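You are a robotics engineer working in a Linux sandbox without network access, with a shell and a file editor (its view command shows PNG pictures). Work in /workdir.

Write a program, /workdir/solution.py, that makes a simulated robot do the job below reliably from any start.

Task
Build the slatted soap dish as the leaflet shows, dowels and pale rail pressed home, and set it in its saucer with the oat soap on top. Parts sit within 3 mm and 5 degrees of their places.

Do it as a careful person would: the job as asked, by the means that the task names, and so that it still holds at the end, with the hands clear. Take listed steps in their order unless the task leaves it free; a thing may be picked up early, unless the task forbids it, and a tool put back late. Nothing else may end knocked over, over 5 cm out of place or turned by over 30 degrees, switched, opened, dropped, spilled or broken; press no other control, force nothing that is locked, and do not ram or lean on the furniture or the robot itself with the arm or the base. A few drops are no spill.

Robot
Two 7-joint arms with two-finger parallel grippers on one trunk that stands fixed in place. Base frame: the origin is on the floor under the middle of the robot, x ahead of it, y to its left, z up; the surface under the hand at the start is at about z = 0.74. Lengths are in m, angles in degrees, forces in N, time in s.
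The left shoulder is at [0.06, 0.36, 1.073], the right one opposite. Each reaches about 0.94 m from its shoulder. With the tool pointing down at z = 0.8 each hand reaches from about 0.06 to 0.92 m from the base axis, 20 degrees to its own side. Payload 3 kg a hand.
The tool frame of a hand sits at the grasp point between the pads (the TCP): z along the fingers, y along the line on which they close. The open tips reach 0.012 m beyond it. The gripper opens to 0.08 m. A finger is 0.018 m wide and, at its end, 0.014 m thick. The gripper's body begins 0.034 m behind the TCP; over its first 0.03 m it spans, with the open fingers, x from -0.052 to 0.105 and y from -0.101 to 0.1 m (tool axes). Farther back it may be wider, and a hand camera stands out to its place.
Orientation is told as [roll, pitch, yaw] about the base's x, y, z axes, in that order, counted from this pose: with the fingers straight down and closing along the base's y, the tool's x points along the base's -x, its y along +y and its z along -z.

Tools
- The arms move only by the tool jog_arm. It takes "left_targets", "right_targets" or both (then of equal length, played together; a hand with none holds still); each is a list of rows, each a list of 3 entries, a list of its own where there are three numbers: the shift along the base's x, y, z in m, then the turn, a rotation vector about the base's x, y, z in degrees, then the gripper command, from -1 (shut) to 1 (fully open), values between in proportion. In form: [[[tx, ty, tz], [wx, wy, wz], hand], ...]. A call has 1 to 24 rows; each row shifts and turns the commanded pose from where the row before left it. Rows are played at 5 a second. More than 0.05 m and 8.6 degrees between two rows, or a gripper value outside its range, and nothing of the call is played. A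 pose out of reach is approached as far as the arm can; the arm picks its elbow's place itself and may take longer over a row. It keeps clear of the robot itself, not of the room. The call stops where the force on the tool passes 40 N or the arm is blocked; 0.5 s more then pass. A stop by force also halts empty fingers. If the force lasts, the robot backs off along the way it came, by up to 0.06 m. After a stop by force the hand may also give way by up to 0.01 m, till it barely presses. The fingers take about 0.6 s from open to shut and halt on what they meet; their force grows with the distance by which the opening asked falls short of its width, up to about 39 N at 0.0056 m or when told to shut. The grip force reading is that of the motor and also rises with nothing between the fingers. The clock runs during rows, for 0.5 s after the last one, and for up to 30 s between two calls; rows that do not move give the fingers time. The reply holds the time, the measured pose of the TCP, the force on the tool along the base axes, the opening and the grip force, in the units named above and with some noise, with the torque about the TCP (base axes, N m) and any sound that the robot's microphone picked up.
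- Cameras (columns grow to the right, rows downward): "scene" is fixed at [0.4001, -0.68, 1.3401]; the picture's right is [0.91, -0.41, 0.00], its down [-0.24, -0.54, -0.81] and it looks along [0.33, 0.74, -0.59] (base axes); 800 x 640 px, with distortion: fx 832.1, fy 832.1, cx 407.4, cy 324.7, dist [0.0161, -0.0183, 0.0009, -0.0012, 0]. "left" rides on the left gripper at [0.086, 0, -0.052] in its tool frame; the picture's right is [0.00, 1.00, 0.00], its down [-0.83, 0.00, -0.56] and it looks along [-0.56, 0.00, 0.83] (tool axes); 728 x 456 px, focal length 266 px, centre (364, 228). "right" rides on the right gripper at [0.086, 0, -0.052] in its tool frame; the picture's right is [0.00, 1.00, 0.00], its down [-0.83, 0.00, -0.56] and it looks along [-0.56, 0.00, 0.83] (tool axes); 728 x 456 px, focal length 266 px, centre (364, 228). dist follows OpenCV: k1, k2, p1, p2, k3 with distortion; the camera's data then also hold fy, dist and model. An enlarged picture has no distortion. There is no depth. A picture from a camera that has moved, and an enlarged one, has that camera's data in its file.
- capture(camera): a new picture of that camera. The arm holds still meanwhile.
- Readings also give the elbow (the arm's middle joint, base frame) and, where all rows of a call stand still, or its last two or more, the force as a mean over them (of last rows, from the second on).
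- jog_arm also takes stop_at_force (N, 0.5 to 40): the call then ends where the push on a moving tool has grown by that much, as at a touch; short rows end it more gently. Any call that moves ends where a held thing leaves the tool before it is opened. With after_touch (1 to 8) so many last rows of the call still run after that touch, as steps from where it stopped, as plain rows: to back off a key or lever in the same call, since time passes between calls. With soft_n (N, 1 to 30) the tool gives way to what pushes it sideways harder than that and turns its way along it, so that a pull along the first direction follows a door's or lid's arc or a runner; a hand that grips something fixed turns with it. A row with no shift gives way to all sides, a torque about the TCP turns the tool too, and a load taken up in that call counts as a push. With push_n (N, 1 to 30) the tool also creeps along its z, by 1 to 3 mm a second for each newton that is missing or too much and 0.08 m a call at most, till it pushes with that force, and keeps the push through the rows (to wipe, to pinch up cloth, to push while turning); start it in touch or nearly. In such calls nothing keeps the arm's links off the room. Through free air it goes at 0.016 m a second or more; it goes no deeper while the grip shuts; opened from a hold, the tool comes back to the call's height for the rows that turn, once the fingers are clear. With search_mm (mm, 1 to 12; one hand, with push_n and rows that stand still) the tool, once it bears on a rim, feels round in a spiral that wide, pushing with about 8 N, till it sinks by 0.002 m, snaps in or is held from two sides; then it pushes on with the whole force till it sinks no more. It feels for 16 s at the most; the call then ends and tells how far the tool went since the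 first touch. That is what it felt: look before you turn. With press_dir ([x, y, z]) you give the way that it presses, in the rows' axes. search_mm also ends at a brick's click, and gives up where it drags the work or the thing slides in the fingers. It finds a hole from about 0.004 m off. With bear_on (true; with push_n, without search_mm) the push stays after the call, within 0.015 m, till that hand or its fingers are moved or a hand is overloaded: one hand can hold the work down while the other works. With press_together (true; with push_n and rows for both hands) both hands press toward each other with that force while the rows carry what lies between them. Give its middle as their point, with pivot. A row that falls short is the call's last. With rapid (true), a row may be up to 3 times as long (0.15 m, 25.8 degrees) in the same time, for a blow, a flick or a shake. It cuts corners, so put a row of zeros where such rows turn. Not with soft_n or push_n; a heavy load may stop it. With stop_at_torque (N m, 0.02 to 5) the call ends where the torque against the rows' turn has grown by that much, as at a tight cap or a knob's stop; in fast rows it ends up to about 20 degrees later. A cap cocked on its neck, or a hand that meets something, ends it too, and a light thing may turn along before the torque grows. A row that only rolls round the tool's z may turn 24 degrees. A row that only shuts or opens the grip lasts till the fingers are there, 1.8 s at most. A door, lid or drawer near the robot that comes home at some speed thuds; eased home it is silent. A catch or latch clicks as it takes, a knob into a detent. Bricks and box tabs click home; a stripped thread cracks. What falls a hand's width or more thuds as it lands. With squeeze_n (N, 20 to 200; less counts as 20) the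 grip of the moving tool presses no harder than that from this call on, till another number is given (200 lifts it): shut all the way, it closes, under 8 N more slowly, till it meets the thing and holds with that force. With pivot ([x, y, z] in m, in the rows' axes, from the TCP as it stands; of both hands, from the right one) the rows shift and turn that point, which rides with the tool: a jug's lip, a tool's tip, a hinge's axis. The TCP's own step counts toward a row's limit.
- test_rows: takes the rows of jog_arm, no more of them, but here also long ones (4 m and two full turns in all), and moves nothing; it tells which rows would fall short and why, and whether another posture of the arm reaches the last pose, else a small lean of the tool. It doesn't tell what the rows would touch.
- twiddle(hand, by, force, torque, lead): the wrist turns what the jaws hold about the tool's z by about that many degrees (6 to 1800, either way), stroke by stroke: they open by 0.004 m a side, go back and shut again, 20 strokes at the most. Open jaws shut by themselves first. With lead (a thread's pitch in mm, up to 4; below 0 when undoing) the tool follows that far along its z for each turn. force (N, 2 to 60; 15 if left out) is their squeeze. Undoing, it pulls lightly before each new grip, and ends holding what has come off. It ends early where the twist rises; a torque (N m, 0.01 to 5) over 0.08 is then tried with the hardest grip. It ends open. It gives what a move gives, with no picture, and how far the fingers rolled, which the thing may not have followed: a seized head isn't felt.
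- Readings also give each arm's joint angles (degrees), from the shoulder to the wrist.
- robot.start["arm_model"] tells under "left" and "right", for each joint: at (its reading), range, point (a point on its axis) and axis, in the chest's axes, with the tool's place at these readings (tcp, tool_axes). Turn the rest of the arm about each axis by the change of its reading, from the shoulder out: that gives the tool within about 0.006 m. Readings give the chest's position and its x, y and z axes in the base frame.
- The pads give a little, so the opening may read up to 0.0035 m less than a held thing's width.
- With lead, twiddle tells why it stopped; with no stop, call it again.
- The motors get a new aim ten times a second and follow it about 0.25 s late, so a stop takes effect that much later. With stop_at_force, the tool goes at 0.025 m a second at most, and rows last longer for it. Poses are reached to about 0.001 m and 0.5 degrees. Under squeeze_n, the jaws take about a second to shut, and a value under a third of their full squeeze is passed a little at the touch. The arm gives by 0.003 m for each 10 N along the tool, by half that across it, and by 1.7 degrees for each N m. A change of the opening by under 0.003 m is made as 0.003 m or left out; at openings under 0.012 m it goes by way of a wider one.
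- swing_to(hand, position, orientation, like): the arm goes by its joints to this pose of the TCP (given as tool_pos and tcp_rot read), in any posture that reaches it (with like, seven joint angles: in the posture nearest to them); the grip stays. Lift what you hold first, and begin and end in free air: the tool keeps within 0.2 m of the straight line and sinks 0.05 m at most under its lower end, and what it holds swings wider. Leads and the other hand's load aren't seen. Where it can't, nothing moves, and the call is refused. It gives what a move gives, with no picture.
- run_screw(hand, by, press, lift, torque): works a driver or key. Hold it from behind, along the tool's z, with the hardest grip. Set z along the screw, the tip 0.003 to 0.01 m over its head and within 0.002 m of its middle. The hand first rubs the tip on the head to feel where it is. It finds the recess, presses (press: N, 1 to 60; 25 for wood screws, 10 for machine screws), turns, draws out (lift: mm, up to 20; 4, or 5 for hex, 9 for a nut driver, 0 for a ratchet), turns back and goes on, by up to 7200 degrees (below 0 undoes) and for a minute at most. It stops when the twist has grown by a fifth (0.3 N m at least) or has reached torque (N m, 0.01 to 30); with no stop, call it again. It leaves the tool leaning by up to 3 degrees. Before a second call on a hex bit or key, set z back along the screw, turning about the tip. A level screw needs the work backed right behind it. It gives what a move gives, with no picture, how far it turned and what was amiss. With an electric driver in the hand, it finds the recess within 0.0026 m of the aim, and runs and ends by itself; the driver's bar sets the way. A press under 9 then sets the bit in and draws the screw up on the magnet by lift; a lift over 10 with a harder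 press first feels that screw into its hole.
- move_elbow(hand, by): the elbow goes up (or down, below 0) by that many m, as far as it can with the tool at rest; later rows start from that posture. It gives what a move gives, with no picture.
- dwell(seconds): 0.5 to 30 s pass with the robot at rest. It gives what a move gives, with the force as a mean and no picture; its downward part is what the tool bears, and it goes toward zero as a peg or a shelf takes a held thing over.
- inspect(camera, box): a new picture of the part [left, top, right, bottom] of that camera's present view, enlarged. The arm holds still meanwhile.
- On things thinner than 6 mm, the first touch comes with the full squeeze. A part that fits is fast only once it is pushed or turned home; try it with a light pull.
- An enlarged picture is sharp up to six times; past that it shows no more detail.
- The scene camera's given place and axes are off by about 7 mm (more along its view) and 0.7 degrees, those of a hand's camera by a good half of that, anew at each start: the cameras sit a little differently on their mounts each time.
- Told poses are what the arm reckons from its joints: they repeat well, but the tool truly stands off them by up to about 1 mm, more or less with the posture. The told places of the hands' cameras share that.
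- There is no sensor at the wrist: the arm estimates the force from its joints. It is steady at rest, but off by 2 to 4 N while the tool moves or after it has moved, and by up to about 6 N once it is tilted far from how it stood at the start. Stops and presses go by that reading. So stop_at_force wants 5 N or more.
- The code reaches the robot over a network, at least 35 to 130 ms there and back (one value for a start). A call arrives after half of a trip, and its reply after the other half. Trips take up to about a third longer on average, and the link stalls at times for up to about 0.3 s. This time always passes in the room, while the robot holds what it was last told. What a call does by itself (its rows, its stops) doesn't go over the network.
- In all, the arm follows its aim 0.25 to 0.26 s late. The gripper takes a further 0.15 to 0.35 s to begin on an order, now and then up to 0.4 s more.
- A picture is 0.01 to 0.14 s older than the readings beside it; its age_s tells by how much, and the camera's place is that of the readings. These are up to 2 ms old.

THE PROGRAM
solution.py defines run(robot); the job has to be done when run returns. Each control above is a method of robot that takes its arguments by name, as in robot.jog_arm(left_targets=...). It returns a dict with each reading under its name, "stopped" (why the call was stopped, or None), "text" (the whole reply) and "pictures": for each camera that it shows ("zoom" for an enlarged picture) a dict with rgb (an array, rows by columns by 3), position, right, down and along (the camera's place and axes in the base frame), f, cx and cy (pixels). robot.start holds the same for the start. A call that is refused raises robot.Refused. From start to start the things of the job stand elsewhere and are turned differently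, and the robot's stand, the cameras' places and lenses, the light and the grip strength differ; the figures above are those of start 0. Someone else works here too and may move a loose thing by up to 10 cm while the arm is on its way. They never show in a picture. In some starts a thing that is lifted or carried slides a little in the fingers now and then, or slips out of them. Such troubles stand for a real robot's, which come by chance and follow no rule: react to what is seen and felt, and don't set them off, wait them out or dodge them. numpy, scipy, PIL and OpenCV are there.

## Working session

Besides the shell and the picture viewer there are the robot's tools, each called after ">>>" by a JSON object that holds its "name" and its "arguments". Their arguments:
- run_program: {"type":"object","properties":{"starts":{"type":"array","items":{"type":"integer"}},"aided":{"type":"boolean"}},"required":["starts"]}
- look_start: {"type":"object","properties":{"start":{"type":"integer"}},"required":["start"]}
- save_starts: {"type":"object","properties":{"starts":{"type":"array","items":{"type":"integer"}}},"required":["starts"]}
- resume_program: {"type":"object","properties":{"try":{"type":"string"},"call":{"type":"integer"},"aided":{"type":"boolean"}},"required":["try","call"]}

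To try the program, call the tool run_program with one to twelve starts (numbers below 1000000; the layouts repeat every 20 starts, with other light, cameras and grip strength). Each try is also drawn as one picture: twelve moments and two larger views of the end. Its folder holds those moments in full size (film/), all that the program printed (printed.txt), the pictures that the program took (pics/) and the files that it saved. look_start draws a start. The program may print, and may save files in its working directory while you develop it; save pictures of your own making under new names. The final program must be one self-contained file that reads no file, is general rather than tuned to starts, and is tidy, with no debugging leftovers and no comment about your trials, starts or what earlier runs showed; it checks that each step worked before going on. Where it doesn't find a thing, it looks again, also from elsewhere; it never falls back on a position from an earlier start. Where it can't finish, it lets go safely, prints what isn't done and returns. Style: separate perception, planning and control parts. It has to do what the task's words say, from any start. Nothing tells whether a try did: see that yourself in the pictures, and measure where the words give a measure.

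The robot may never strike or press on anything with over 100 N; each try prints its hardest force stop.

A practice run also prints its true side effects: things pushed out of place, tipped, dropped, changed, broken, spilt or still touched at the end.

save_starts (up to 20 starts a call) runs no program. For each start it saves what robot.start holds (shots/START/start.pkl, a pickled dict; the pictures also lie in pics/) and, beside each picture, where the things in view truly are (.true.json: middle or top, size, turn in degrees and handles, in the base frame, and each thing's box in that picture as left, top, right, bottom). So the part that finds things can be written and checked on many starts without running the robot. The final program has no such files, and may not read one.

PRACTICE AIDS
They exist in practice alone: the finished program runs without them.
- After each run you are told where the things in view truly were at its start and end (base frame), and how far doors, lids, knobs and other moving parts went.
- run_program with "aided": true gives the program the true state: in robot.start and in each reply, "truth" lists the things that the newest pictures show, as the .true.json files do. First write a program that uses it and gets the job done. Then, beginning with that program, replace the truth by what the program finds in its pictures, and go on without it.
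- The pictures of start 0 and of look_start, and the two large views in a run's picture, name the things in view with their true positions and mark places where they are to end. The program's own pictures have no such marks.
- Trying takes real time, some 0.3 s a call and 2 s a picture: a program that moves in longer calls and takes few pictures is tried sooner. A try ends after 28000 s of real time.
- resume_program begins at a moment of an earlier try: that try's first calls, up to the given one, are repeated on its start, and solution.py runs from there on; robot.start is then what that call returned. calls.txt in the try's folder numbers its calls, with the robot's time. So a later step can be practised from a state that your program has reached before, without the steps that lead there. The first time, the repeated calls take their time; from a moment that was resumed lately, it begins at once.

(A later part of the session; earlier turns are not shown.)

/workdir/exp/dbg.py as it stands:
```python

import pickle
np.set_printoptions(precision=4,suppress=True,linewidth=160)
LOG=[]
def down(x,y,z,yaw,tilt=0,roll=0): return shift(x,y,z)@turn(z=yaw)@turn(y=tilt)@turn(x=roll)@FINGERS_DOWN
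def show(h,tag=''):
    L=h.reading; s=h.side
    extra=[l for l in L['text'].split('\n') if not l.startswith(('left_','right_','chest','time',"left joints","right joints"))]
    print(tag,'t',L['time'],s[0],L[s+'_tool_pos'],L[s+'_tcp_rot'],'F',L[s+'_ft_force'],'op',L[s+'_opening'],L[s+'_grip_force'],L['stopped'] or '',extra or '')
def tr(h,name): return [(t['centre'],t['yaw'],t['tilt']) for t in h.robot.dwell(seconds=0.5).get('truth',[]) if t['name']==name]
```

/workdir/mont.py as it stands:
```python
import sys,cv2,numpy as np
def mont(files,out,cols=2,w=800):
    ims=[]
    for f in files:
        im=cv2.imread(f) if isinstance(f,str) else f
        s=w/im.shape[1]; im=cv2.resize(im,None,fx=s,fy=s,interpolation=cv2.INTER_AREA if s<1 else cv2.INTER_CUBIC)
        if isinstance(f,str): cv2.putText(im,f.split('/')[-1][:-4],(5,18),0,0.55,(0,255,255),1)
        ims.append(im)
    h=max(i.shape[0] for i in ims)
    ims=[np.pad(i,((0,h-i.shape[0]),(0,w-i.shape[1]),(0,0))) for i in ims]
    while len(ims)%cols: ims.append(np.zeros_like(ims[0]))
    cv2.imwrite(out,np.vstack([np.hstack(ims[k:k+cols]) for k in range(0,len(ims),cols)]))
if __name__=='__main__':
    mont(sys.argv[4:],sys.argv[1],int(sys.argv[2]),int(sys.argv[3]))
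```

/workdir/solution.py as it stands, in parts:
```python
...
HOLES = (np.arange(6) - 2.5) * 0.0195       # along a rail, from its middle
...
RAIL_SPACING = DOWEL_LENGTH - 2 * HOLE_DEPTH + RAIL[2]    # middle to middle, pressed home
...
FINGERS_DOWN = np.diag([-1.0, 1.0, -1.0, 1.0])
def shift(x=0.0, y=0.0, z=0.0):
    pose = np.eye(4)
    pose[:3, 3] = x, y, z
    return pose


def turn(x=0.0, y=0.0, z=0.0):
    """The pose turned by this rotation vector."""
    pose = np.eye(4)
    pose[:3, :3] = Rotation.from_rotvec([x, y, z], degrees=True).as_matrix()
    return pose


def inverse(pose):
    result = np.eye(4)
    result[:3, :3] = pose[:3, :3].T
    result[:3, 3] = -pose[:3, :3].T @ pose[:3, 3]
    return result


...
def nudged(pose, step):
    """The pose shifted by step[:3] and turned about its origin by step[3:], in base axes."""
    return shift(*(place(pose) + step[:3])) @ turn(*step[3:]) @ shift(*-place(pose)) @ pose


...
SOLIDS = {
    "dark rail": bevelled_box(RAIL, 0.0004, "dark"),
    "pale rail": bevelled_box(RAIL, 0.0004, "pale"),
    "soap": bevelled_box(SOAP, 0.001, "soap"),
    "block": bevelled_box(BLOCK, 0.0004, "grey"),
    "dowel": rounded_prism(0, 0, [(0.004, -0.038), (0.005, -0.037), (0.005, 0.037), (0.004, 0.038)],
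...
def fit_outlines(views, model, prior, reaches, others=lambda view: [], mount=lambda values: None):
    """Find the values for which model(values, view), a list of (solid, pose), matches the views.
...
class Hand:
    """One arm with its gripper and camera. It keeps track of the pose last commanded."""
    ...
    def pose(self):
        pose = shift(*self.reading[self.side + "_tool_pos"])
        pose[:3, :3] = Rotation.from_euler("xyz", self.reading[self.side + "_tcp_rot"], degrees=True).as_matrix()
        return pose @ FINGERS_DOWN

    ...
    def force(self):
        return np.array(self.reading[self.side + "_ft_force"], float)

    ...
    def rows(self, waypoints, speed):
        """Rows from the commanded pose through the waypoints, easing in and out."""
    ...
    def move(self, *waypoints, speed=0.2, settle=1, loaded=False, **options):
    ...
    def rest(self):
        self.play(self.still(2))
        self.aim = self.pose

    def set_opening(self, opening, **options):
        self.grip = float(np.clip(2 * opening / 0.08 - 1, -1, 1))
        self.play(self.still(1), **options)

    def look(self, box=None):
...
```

View /workdir/v/a.png

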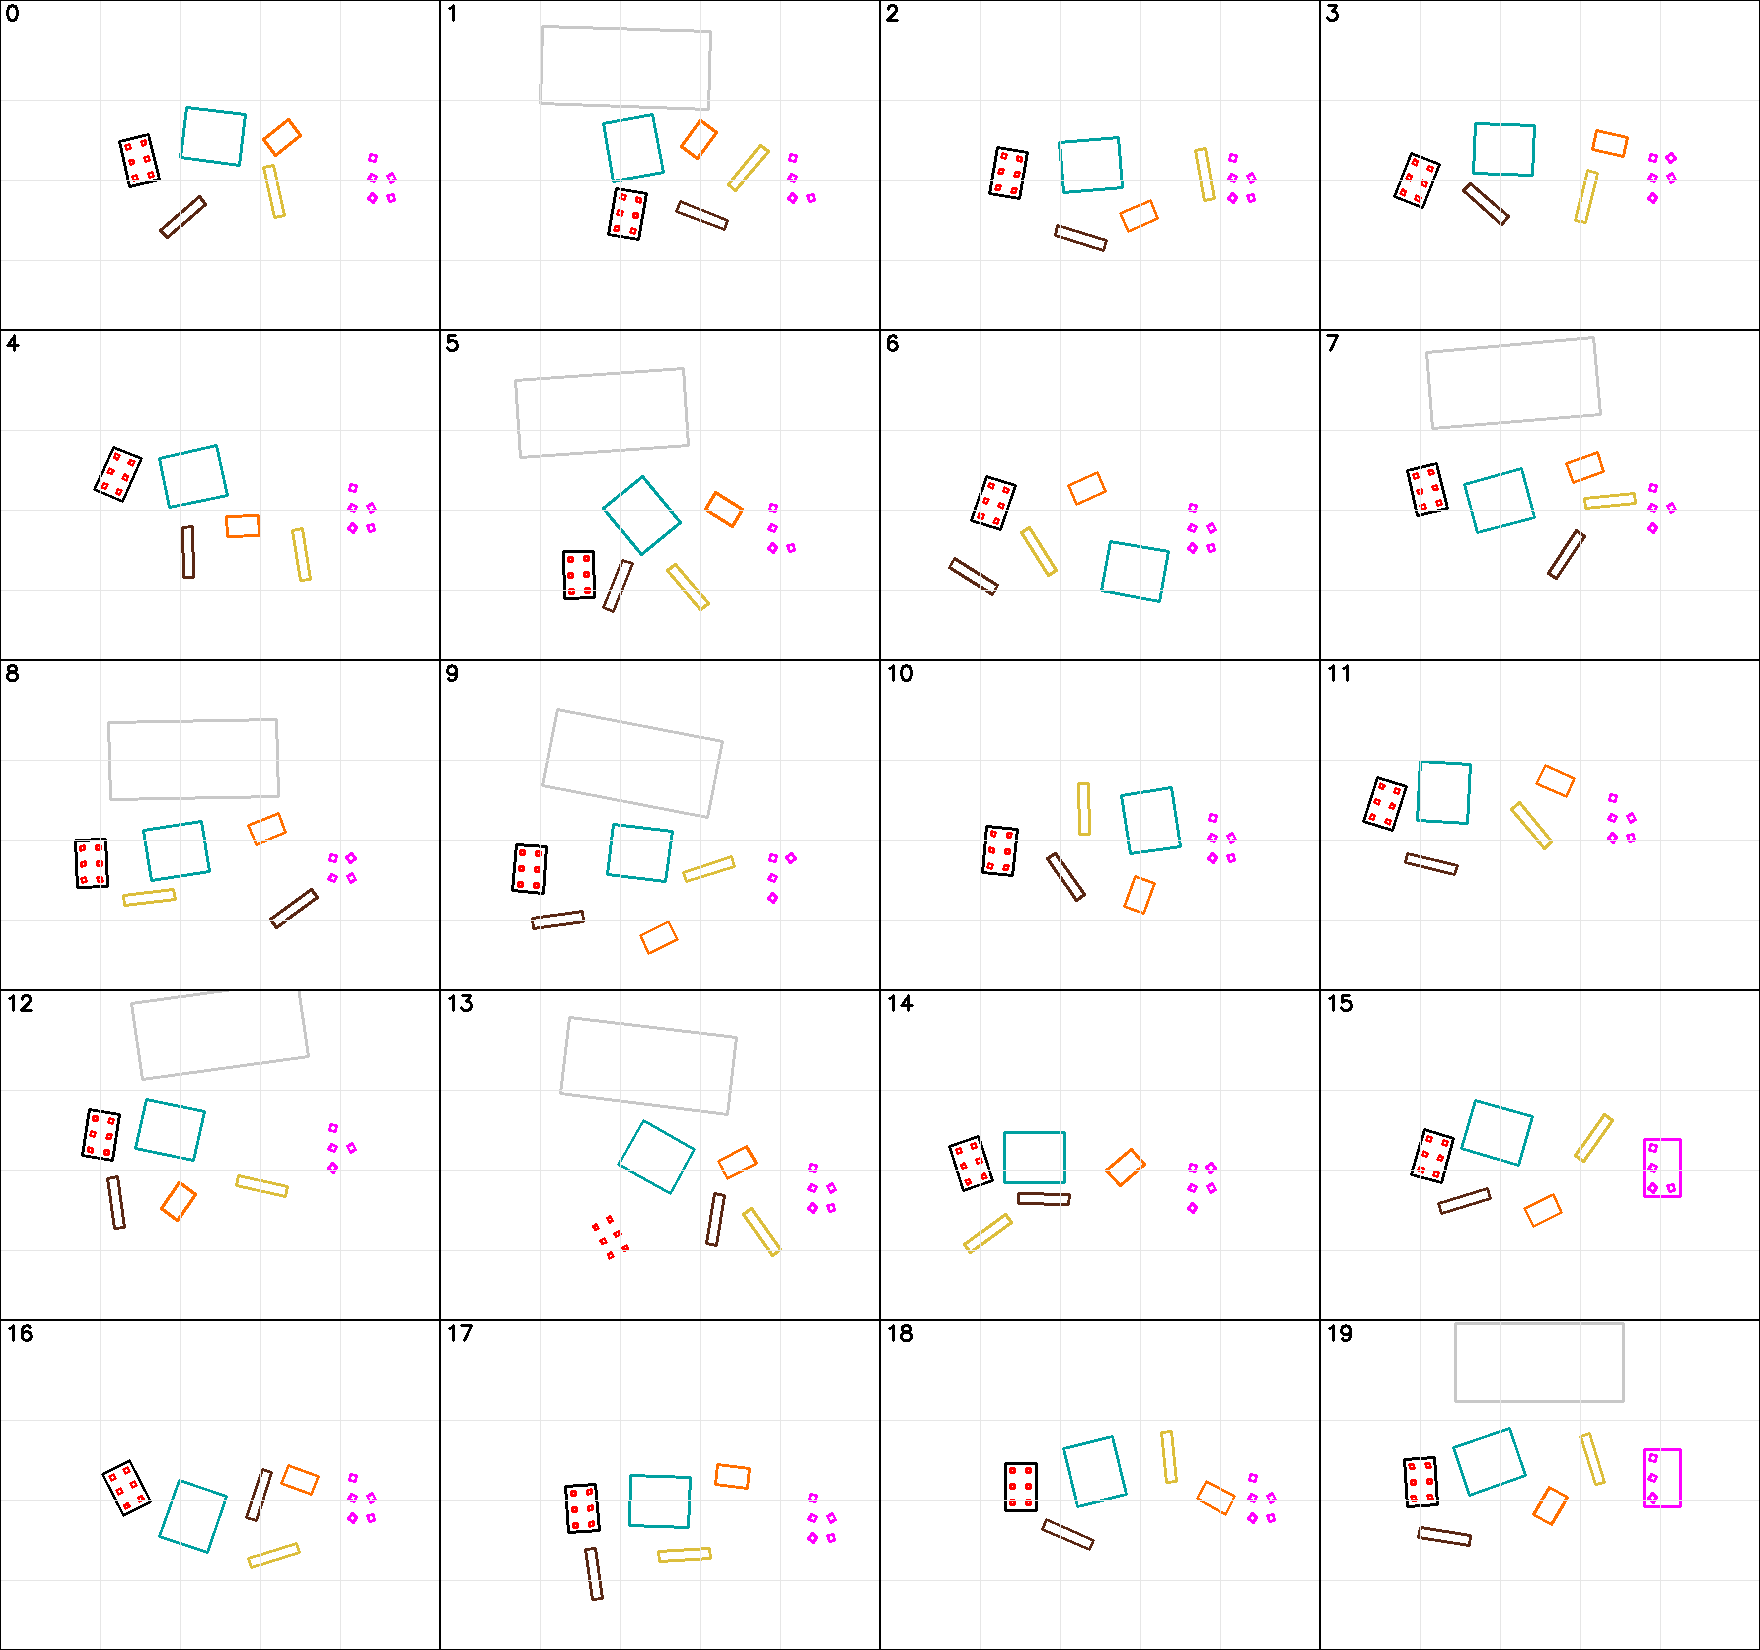

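```bash
cd /workdir; tail -12 runs/008_start0/printed.txt | cut -c1-400; sed -n 165,205p runs/008_start0/calls.txt | cut -c1-160
cat > exp/e5.py <<'EOF'
def ladder(P): return [(SOLIDS['dark rail'],P),(SOLIDS['pale rail'],P@shift(z=RAIL_SPACING))]+[(SOLIDS['dowel'],P@shift(h,0,.0365)) for h in HOLES]
def run(robot):
    L,R=Hand(robot,'left'),Hand(robot,'right')
    L.mount=np.array([-0.0028,0.0022,-0.0022,0.1817,0.0599,-0.0114])
    L.grip=-1; show(L)
    lad=shift(0.507,-0.0062,0.7475)@turn(z=-50.3)
    held=inverse(L.pose)@lad
    L.move(shift(z=0.09)@L.pose); show(L,'lift')
    L.move(down(0.48,0.03,0.93,0),down(0.48,0.03,0.93,0,roll=-45),settle=2); show(L,'roll')
    v=L.look(); T=L.pose
    f=fit_outlines([v],lambda p,view:ladder(T@nudged(held,p)),[.003,.001,.003,1,2,1],(.003,.0015,.0007))
    print(f.values*[1e3,1e3,1e3,1,1,1],f.spreads*[1e3,1e3,1e3,1,1,1],f.support,f.seen)
    held=nudged(held,f.values); lad=T@held; print(lad, tr(L,'dark rail'), tr(L,'pale rail'))
    R.set_opening(0.03)
    for dx in (0,0.02,0.04):
        g=lad@shift(dx,-0.018,0)@turn(x=90)@FINGERS_DOWN
        pre=g@shift(z=-0.05)
        if dx==0:
            R.move(down(0.45,-0.25,1.0,0,roll=20),pre@shift(z=-0.05)); show(R,'far')
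        R.move(pre,settle=2); show(R,'pre'); R.look()
        print(robot.test_rows(right_targets=R.rows([g],0.05))['text'])
EOF
cat src/*.py exp/dbg.py exp/e5.py > solution.py
```

```text
dark rail [ 0.071   1.2286 -0.264 ] 1.0
dowels [[-0.0, -0.2, -0.1], [-0.3, -0.2, 0.2], [-0.3, -0.2, 0.4], [-0.2, -0.2, 0.3], [0.1, -0.4, -0.1], [0.1, -0.1, -0.3]] [1. 1. 1. 1. 1. 1.]
[0, 0, 0, 0, 1, 0]
[[-0.6433823199244569, -0.765545028335123, 0.0, 0.5074377724532412], [0.7655450283351227, -0.643382319924457, 0.0, -0.005529102768865572], [0.0, 0.0, 0.9999999999999999, 0.7475]]
pale rail [0.6187 0.1604 0.0597] 0.95
grip t 192.6 l [0.5722, -0.2336, 0.7556] [-0.3, 0.1, 12.0] F [-0.1, -1.3, 3.0] op 0.0244 38.9  
held [ 0.7554  0.3661 -0.5643  0.0047 -0.0281 -0.0991  0.2283 -0.348  -0.1279] [1.   0.4  1.   1.   1.   1.   0.99 0.93] [0.83 0.29 0.01 0.06 0.25 0.3  0.54 0.71]
held [-0.0633 -0.2865  0.1046  0.0033 -0.1132  0.0441 -0.5999  0.1906 -0.0017] [0.91 1.   0.   0.   0.   0.   0.   1.  ] [0.83 0.32 0.   0.   0.   0.   0.   0.11]
-2.8:0(0.1,0.0) -3.6:1(-0.1,0.0) -6.2:1(0.0,0.1) -8.4:0(-0.1,0.1) -8.7:2(0.0,0.0) -8.8:7(0.0,-0.1) -8.8:11(0.0,-0.3) -8.9:15(0.2,-0.2) -9.3:18(0.4,-0.2) -9.6:21(0.1,-0.4)S -9.6:26(0.1,-0.4)
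unloaded t 214.7 l [0.5081, -0.0068, 0.8286] [-0.1, 0.5, -50.7] F [-0.4, -0.7, 4.6] op 0.0246 39.1  
[[-0.9999891246318826, 0.0020152882058996043, 0.004205856798492017, 0.0012963585333949923], [0.0019938422991466693, 0.9999850222931181, -0.005097036621295858, 8.42995981226169e-06], [-0.004216065802189641, -0.005088595373957303, -0.9999781652547586, 0.00764184618608299]] [[-0.6416484825984228, -0.7669988427495456, 0.0, 0.5070661203297101], [0.7669988427495452, -0.6416484825984228, 0.0, -0.00568647
[([0.507, -0.006, 0.821], -50.0, 0)] [([0.507, -0.006, 0.747], 130.0, 0)]
165 210.3 s jog_arm
166 211.3 s jog_arm
167 212.3 s jog_arm
168 213.3 s jog_arm
169 214.7 s jog_arm
170 214.8 s capture
171 215.9 s dwell
172 217.0 s dwell
```

>>> {"name": "resume_program", "arguments": {"try": "008_start0", "call": 172, "aided": true}}

```text
start 0: the program ran to its end; ended at 235 s after 16 calls; force stops 0; side effects: dish pale is still touched; picture: runs/009_start0/film.png
truly, at the start (base frame, m): drip saucer middle [0.709, -0.082, 0.746], turned -97.0 degrees; dark rail middle [0.507, -0.008, 0.747], turned 131.0 degrees; oat soap middle [0.706, -0.255, 0.753], turned 127.0 degrees; slat dowel middle [0.605, 0.112, 0.783], turned 103.0 degrees; slat dowel middle [0.613, 0.073, 0.783], turned 103.0 degrees; slat dowel middle [0.644, 0.121, 0.783], turned 103.0 degrees; slat dowel middle [0.652, 0.082, 0.783], turned 103.0 degrees; slat dowel middle [0.683, 0.13, 0.783], turned 103.0 degrees; slat dowel middle [0.692, 0.091, 0.783], turned 103.0 degrees; pale rail middle [0.571, -0.235, 0.747], turned 12.0 degrees; dowel block middle [0.648, 0.102, 0.752], turned -77.0 degrees; rose lip balm middle [0.555, -0.482, 0.776], turned -125.0 degrees; honey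 lip balm middle [0.605, -0.482, 0.776], turned -25.0 degrees; mint lip balm middle [0.555, -0.528, 0.776], turned -75.0 degrees; honey lip balm middle [0.655, -0.482, 0.776], turned -100.0 degrees; mint lip balm middle [0.605, -0.528, 0.776], turned -150.0 degrees
truly, at the end (base frame, m): drip saucer middle [0.709, -0.082, 0.746], turned -97.0 degrees; dark rail middle [0.48, -0.028, 0.873], turned -179.0 degrees; oat soap middle [0.706, -0.255, 0.753], turned 127.0 degrees; slat dowel middle [0.509, -0.001, 0.899], turned 158.0 degrees; slat dowel middle [0.528, -0.001, 0.899], turned 157.0 degrees; slat dowel middle [0.47, -0.002, 0.899], turned 155.0 degrees; slat dowel middle [0.489, -0.002, 0.899], turned 156.0 degrees; slat dowel middle [0.431, -0.002, 0.899], turned 155.0 degrees; slat dowel middle [0.451, -0.002, 0.899], turned 156.0 degrees; pale rail middle [0.479, 0.024, 0.925], turned 1.0 degrees; dowel block middle [0.649, 0.102, 0.752], turned -77.0 degrees; leaflet middle [0.9, -0.118, 0.873], turned -88.0 degrees; rose lip balm middle [0.555, -0.482, 0.776], turned -125.0 degrees; honey lip balm middle [0.605, -0.482, 0.776], turned -25.0 degrees
 t 217.0 l [0.508, -0.0066, 0.8286] [-0.1, 0.5, -50.7] F [-0.3, -0.8, 4.5] op 0.0246 39.5  
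lift t 218.6 l [0.5079, -0.0063, 0.9173] [-0.2, 0.5, -50.6] F [-0.6, -3.0, -0.4] op 0.0246 38.6  
roll t 222.4 l [0.4802, 0.0297, 0.9308] [-44.7, 0.3, 0.1] F [1.2, -0.4, 0.1] op 0.0246 39.1  
[-0.0588  1.007  -0.8252 -0.1391  0.0775  0.3409] [0.0867 0.1309 0.1093 0.0907 0.0619 0.0761] [1.     0.9661 1.     0.     0.     0.     0.     0.    ] [0.2929 0.8429 0.0357 0.     0.     0.     0.     0.    ]
[[ 1.     -0.0059 -0.0049  0.4798]
 [ 0.0077  0.7137  0.7004 -0.0263]
 [-0.0007 -0.7004  0.7137  0.8733]
 [ 0.      0.      0.      1.    ]] [([0.48, -0.027, 0.873], -179.0, 45)] [([0.479, 0.024, 0.925], 1.0, 45)]
far t 230.0 r [0.481, -0.1098, 0.9559] [45.5, 0.2, 0.7] F [1.1, 1.4, 2.1] op 0.0302 0.1  
pre t 231.7 r [0.4802, -0.075, 0.9211] [45.5, 0.1, 0.1] F [0.2, 0.8, 2.9] op 0.0302 0.0  
every row is in reach
pre t 233.3 r [0.5, -0.0751, 0.921] [45.3, -0.3, 0.6] F [0.1, 2.4, 2.5] op 0.0302 0.1  
every row is in reach
pre t 234.9 r [0.5208, -0.0745, 0.9208] [45.8, 0.2, 0.4] F [-0.9, 1.8, 1.3] op 0.0302 0.0  
every row is in reach
```

```bash
cd /workdir; ls runs/009_start0/pics runs/009_start0/film; python3 mont.py v/a.png 2 728 $(ls runs/009_start0/pics/*_left.png runs/009_start0/pics/*_right.png | tail -4) $(ls runs/009_start0/film/* | tail -2)
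```

```text
runs/009_start0/film:
00_0s.png
01_20s.png
02_36s.png
03_54s.png
04_73s.png
05_90s.png
06_102s.png
07_121s.png
08_143s.png
09_170s.png
10_202s.png
11_235s.png

runs/009_start0/pics:
206_left.json
206_left.png
213_right.json
213_right.png
216_right.json
216_right.png
219_right.json
219_right.png
```

View /workdir/v/a.png

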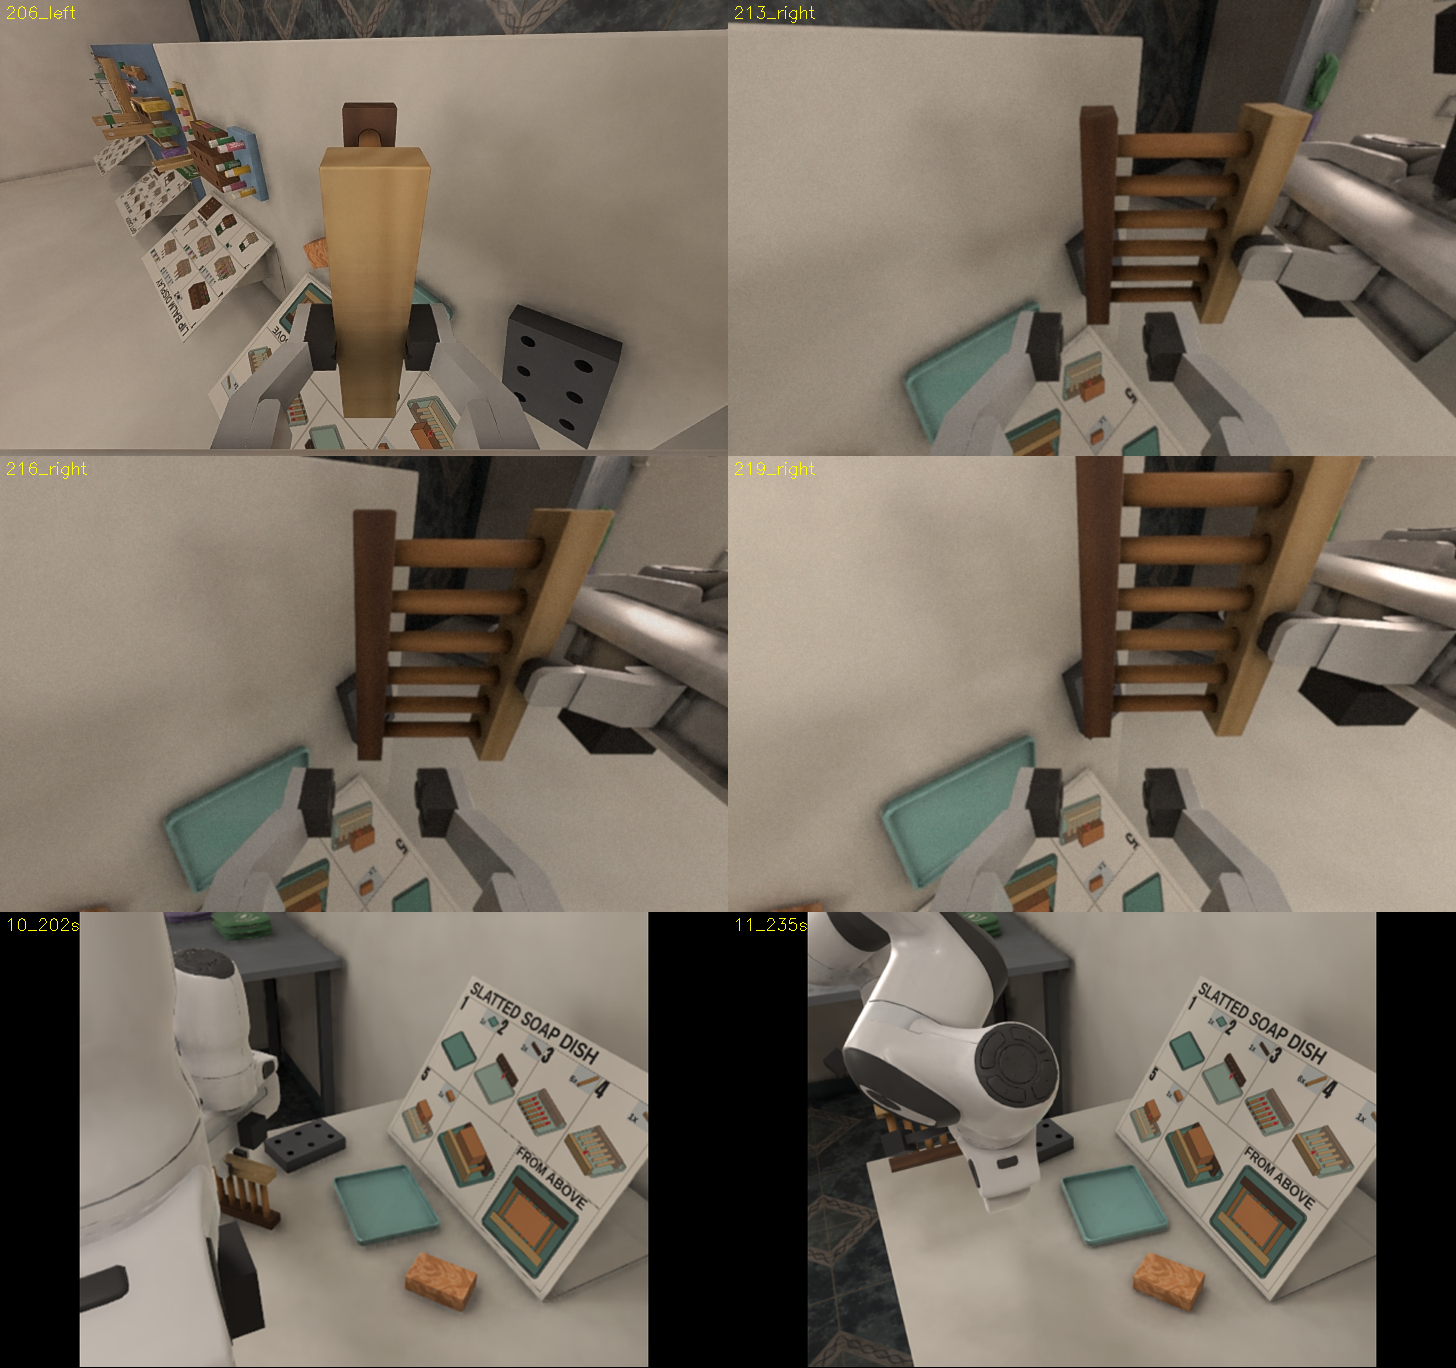

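```bash
cd /workdir; cat > exp/e5.py <<'EOF'
def ladder(P): return [(SOLIDS['dark rail'],P),(SOLIDS['pale rail'],P@shift(z=RAIL_SPACING))]+[(SOLIDS['dowel'],P@shift(h,0,.0365)) for h in HOLES]
def keep(v,tag): LOG.append((tag,v)); return v
def run(robot):
    L,R=Hand(robot,'left'),Hand(robot,'right')
    L.mount=np.array([-0.0028,0.0022,-0.0022,0.1817,0.0599,-0.0114])
    L.grip=-1; show(L)
    lad=shift(0.507,-0.0062,0.7475)@turn(z=-50.3)
    held=inverse(L.pose)@lad
    # calibrate right on soap + saucer
    soap=shift(0.706,-0.255,0.753)@turn(z=127); V=[]
    for yaw in (0,90,180):
        R.move(down(0.62,-0.27,0.95,yaw-45),down(0.62,-0.27,0.9,yaw),settle=2); V.append(R.look())
    f=fit_outlines(V,lambda p,view:[(SOLIDS['soap'],nudged(soap,[p[6],p[7],0,0,0,p[8]]))],[.004]*3+[.4]*3+[.002,.002,1],(.008,.004,.002,.001),mount=lambda p:p[:6])
    print('cal',f.values,f.spreads,f.support); R.mount=f.values[:6]
    R.move(down(0.55,-0.3,1.0,90),down(0.45,-0.35,1.0,0))
    L.move(shift(z=0.09)@L.pose); show(L,'lift')
    L.move(down(0.48,0.03,0.93,0),down(0.48,0.03,0.93,0,roll=-45),settle=2); show(L,'roll')
    v=L.look(); T=L.pose
    f=fit_outlines([v],lambda p,view:ladder(T@nudged(held,p)),[.003,.001,.003,1,2,1],(.003,.0015,.0007))
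    held=nudged(held,f.values); lad=T@held; print(lad, tr(L,'dark rail'), tr(L,'pale rail'))
    R.set_opening(0.03)
    g=lad@shift(0,-0.018,0)@turn(x=90)@FINGERS_DOWN
    R.move(down(0.45,-0.25,1.0,0,roll=20),g@shift(z=-0.1),g@shift(z=-0.04),settle=2); show(R,'pre'); v=R.look()
    f=fit_outlines([v],lambda p,view:ladder(nudged(lad,p)),[.003,.003,.003,1,1,1],(.004,.002,.001))
    print('B sees',f.values*[1e3,1e3,1e3,1,1,1],f.spreads*[1e3,1e3,1e3,1,1,1],f.support.round(2),f.seen.round(2))
    lad=nudged(lad,f.values); g=lad@shift(0,-0.0185,0)@turn(x=90)@FINGERS_DOWN
    R.move(g,speed=0.05,settle=2); show(R,'in'); R.look()
    R.set_opening(0); show(R,'shut'); L.reading=R.reading; show(L)
    held=inverse(R.pose)@lad
    L.set_opening(0.04); show(L,'open'); R.reading=L.reading; show(R)
    L.move(L.aim@shift(z=-0.06),speed=0.08); show(L,'back'); L.move(down(0.42,0.3,1.05,0),down(0.38,0.5,1.08,0))
    R.move(down(0.5,-0.04,0.88,0),settle=2); show(R,'upright'); v=R.look(); T=R.pose
    f=fit_outlines([v],lambda p,view:ladder(T@nudged(held,p)),[.003,.001,.003,2,2,1],(.003,.0015,.0007))
    print('in hand',f.values*[1e3,1e3,1e3,1,1,1],f.spreads*[1e3,1e3,1e3,1,1,1],f.support.round(2),f.seen.round(2)); held=nudged(held,f.values)
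    print(T@held,tr(R,'dark rail'),tr(R,'pale rail'))
    sau=shift(0.709,-0.082,0.74)@turn(z=83)
    goal=lambda z:sau@shift(z=z+0.0125)@turn(x=-90)@shift(z=-RAIL_SPACING/2)@inverse(held)
    R.move(goal(0.10),goal(0.03),settle=2); show(R,'above'); R.look()
    R.move(goal(0.012),speed=0.04,settle=2); show(R)
    for z in np.arange(0.010,-0.002,-0.001):
        R.move(goal(z),speed=0.02,settle=1,loaded=True); print(round(z,4),(R.pose@held)[2,3].round(4),R.force,R.reading['right_torque'])
        if R.force[2]>8: break
    R.move(shift(z=0.002)@R.aim,speed=.02); R.set_opening(0.03); R.move(shift(z=0.06)@R.aim,speed=.08,settle=2); R.look()
    print(tr(R,'dark rail'),tr(R,'pale rail'),tr(R,'drip saucer'))
    R.set_opening(0.07)
    R.move(down(0.7,-0.08,0.9,83),down(0.706,-0.255,0.9,127),down(0.706,-0.255,0.764,127),settle=2); show(R); R.set_opening(0,squeeze_n=20); show(R,'soap'); R.rest(); show(R)
    R.move(down(0.706,-0.255,0.86,127),down(0.709,-0.082,0.86,83),down(0.709,-0.082,0.80,83),settle=2); R.look()
    for z in np.arange(0.790,0.778,-0.001):
        R.move(down(0.709,-0.082,z,83),speed=0.02,settle=1,loaded=True); print(round(z,4),R.pose[2,3].round(4),R.force)
        if R.force[2]>7: break
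    R.set_opening(0.06); R.move(down(0.709,-0.082,0.87,83),speed=.08,settle=2); R.look(); print(tr(R,'oat soap'))
EOF
cat src/*.py exp/dbg.py exp/e5.py > solution.py
```

```text
(no output)
```

>>> {"name": "resume_program", "arguments": {"try": "008_start0", "call": 172, "aided": true}}

```text
start 0: the program ran to its end; ended at 313 s after 61 calls; force stops 0; side effects: none; picture: runs/010_start0/film.png
truly, at the start (base frame, m): drip saucer middle [0.709, -0.082, 0.746], turned -97.0 degrees; dark rail middle [0.507, -0.008, 0.747], turned 131.0 degrees; oat soap middle [0.706, -0.255, 0.753], turned 127.0 degrees; slat dowel middle [0.605, 0.112, 0.783], turned 103.0 degrees; slat dowel middle [0.613, 0.073, 0.783], turned 103.0 degrees; slat dowel middle [0.644, 0.121, 0.783], turned 103.0 degrees; slat dowel middle [0.652, 0.082, 0.783], turned 103.0 degrees; slat dowel middle [0.683, 0.13, 0.783], turned 103.0 degrees; slat dowel middle [0.692, 0.091, 0.783], turned 103.0 degrees; pale rail middle [0.571, -0.235, 0.747], turned 12.0 degrees; dowel block middle [0.648, 0.102, 0.752], turned -77.0 degrees; rose lip balm middle [0.555, -0.482, 0.776], turned -125.0 degrees; honey lip balm middle [0.605, -0.482, 0.776], turned -25.0 degrees; mint lip balm middle [0.555, -0.528, 0.776], turned -75.0 degrees; honey lip balm middle [0.655, -0.482, 0.776], turned -100.0 degrees; mint lip balm middle [0.605, -0.528, 0.776], turned -150.0 degrees
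truly, at the end (base frame, m): drip saucer middle [0.71, -0.082, 0.746], turned -97.0 degrees; dark rail middle [0.746, -0.084, 0.757], turned -97.0 degrees; oat soap middle [0.71, -0.081, 0.775], turned 82.0 degrees; slat dowel middle [0.713, -0.05, 0.757], turned -97.0 degrees; slat dowel middle [0.716, -0.031, 0.757], turned -97.0 degrees; slat dowel middle [0.709, -0.089, 0.757], turned -97.0 degrees; slat dowel middle [0.711, -0.07, 0.757], turned -97.0 degrees; slat dowel middle [0.704, -0.128, 0.757], turned -97.0 degrees; slat dowel middle [0.706, -0.108, 0.757], turned -97.0 degrees; pale rail middle [0.673, -0.075, 0.757], turned 83.0 degrees; leaflet middle [0.9, -0.118, 0.873], turned -88.0 degrees; dowel block middle [0.649, 0.102, 0.752], turned -77.0 degrees; honey lip balm middle [0.655, -0.482, 0.776], turned -100.0 degrees; honey lip balm middle [0.605, -0.482, 0.776], turned -25.0 degrees; rose lip balm middle [0.555, -0.482, 0.776], turned -125.0 degrees
, 45)] [([0.48, 0.025, 0.925], 0.0, 45)]
pre t 248.5 r [0.4803, -0.067, 0.9139] [45.2, -0.2, 0.3] F [0.5, 1.6, 2.9] op 0.0302 0.1  
B sees [-2.0321 -2.6557  1.9013  0.4174  0.033   0.3792] [0.073  0.1265 0.0882 0.1305 0.0793 0.0767] [0.91 0.82 0.73 0.86 0.88 0.92 0.63 0.5 ] [1.   0.79 0.4  0.4  0.42 0.44 0.45 0.21]
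in t 250.7 r [0.4782, -0.0421, 0.8879] [45.8, 0.1, 0.9] F [0.5, 1.8, 2.2] op 0.0302 0.1  
shut t 252.2 r [0.4782, -0.0421, 0.888] [45.8, 0.1, 0.9] F [0.5, 1.7, 2.0] op 0.0143 38.8  
 t 252.2 l [0.4807, 0.0306, 0.9305] [-44.9, 0.3, 0.0] F [1.1, 0.4, -0.2] op 0.0244 38.5  
open t 253.5 l [0.4807, 0.0306, 0.9305] [-44.9, 0.3, 0.0] F [0.8, 0.6, 0.6] op 0.0395 0.1  
 t 253.5 r [0.4782, -0.042, 0.8877] [45.8, 0.1, 0.9] F [0.5, 2.1, 1.9] op 0.0143 39.3  
back t 255.3 l [0.481, 0.0729, 0.9725] [-45.0, 0.2, 0.2] F [0.9, -1.3, -1.2] op 0.0395 0.1  
upright t 261.1 r [0.4995, -0.0406, 0.88] [-0.3, 0.0, 0.2] F [-0.7, 0.5, 1.3] op 0.0143 39.2  
in hand [ 0.2402  0.203  -0.516   0.1673 -0.1005  0.0975] [0.067  0.0573 0.1137 0.097  0.0598 0.0527] [0.92 0.99 1.   0.84 0.83 0.79 0.   0.8 ] [0.76 0.72 0.39 0.39 0.34 0.14 0.   0.04]
[[ 1.      0.005  -0.0013  0.4995]
 [ 0.0014 -0.0108  0.9999 -0.0404]
 [ 0.005  -0.9999 -0.0108  0.8619]
 [ 0.      0.      0.      1.    ]] [([0.501, -0.041, 0.859], 180.0, 91)] [([0.502, 0.033, 0.857], 0.0, 91)]
above t 267.3 r [0.7459, -0.0865, 0.8009] [0.4, 0.0, 83.0] F [0.4, 0.7, 2.2] op 0.0143 38.6  
 t 269.3 r [0.7458, -0.0868, 0.7821] [0.6, 0.5, 83.0] F [0.8, 0.8, 2.7] op 0.0143 39.5  
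0.01 0.7628 [0.4 1.5 1.9] [-0.2, 0.22, 0.0]
0.009 0.7621 [0.4 1.6 1.9] [-0.24, 0.25, -0.02]
0.008 0.7617 [1.2 1.7 3.4] [-0.17, 0.33, -0.08]
0.007 0.7609 [1.5 2.  4. ] [-0.21, 0.34, -0.11]
0.006 0.7609 [-0.3  1.3  6.6] [-0.24, 0.33, -0.09]
0.005 0.7609 [-1.2  1.   8.2] [-0.23, 0.35, -0.1]
[([0.746, -0.084, 0.757], -97.0, 90)] [([0.673, -0.075, 0.757], 83.0, 90)] [([0.709, -0.082, 0.746], -97.0, 0)]
 t 289.2 r [0.7058, -0.2554, 0.7632] [0.0, 0.2, 126.9] F [0.4, 1.4, 1.8] op 0.0703 0.1  
soap t 291.2 r [0.7058, -0.2554, 0.7633] [0.0, 0.2, 127.3] F [-0.1, 1.2, 2.9] op 0.0498 17.4  
 t 292.3 r [0.7058, -0.2554, 0.7633] [0.0, 0.2, 127.3] F [0.6, 1.2, 1.7] op 0.0498 17.7  
0.79 0.7895 [0.2 1.1 1. ]
0.789 0.789 [0.  1.  1.1]
0.788 0.7875 [0.4 1.1 1.4]
0.787 0.7872 [0.5 1.1 1.3]
0.786 0.7862 [0.3 1.  1.2]
0.785 0.7858 [0.4 1.  4.1]
0.784 0.7858 [-0.6  0.4  6.6]
0.783 0.7857 [-0.7  0.6  6.8]
0.782 0.7857 [-1.5  0.2  8.6]
[([0.71, -0.081, 0.775], 82.0, 0)]
```

```bash
cd /workdir; head -12 runs/010_start0/printed.txt | cut -c1-300; ls runs/010_start0/pics; python3 mont.py v/a.png 2 728 $(ls runs/010_start0/pics/*_right.png | tail -7) $(ls runs/010_start0/film/* | tail -1)
```

```text
 t 217.0 l [0.508, -0.0066, 0.8286] [-0.1, 0.5, -50.7] F [-0.3, -0.8, 4.5] op 0.0246 39.5  
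cal [-0.0042  0.0004 -0.0026 -0.1222 -0.1469  0.0892  0.0011  0.0009  0.2012] [0.0007 0.0006 0.0003 0.1434 0.2318 0.2992 0.0002 0.0005 0.387 ] [0.9053]
lift t 237.5 l [0.5076, -0.0068, 0.9172] [-0.2, 0.6, -50.6] F [-1.0, 0.3, -2.8] op 0.0244 38.8  
roll t 241.3 l [0.4807, 0.0307, 0.9305] [-45.0, 0.3, 0.1] F [0.9, 0.6, -0.8] op 0.0246 38.7  
[[ 1.     -0.0041 -0.005   0.4802]
 [ 0.0065  0.71    0.7042 -0.026 ]
 [ 0.0007 -0.7042  0.71    0.8732]
 [ 0.      0.      0.      1.    ]] [([0.48, -0.027, 0.873], -180.0, 45)] [([0.48, 0.025, 0.925], 0.0, 45)]
pre t 248.5 r [0.4803, -0.067, 0.9139] [45.2, -0.2, 0.3] F [0.5, 1.6, 2.9] op 0.0302 0.1  
B sees [-2.0321 -2.6557  1.9013  0.4174  0.033   0.3792] [0.073  0.1265 0.0882 0.1305 0.0793 0.0767] [0.91 0.82 0.73 0.86 0.88 0.92 0.63 0.5 ] [1.   0.79 0.4  0.4  0.42 0.44 0.45 0.21]
in t 250.7 r [0.4782, -0.0421, 0.8879] [45.8, 0.1, 0.9] F [0.5, 1.8, 2.2] op 0.0302 0.1  
shut t 252.2 r [0.4782, -0.0421, 0.888] [45.8, 0.1, 0.9] F [0.5, 1.7, 2.0] op 0.0143 38.8  
206_right.json
206_right.png
208_right.json
208_right.png
211_right.json
211_right.png
216_left.json
216_left.png
222_right.json
222_right.png
224_right.json
224_right.png
231_right.json
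231_right.png
235_right.json
235_right.png
247_right.json
247_right.png
257_right.json
257_right.png
270_right.json
270_right.png
```

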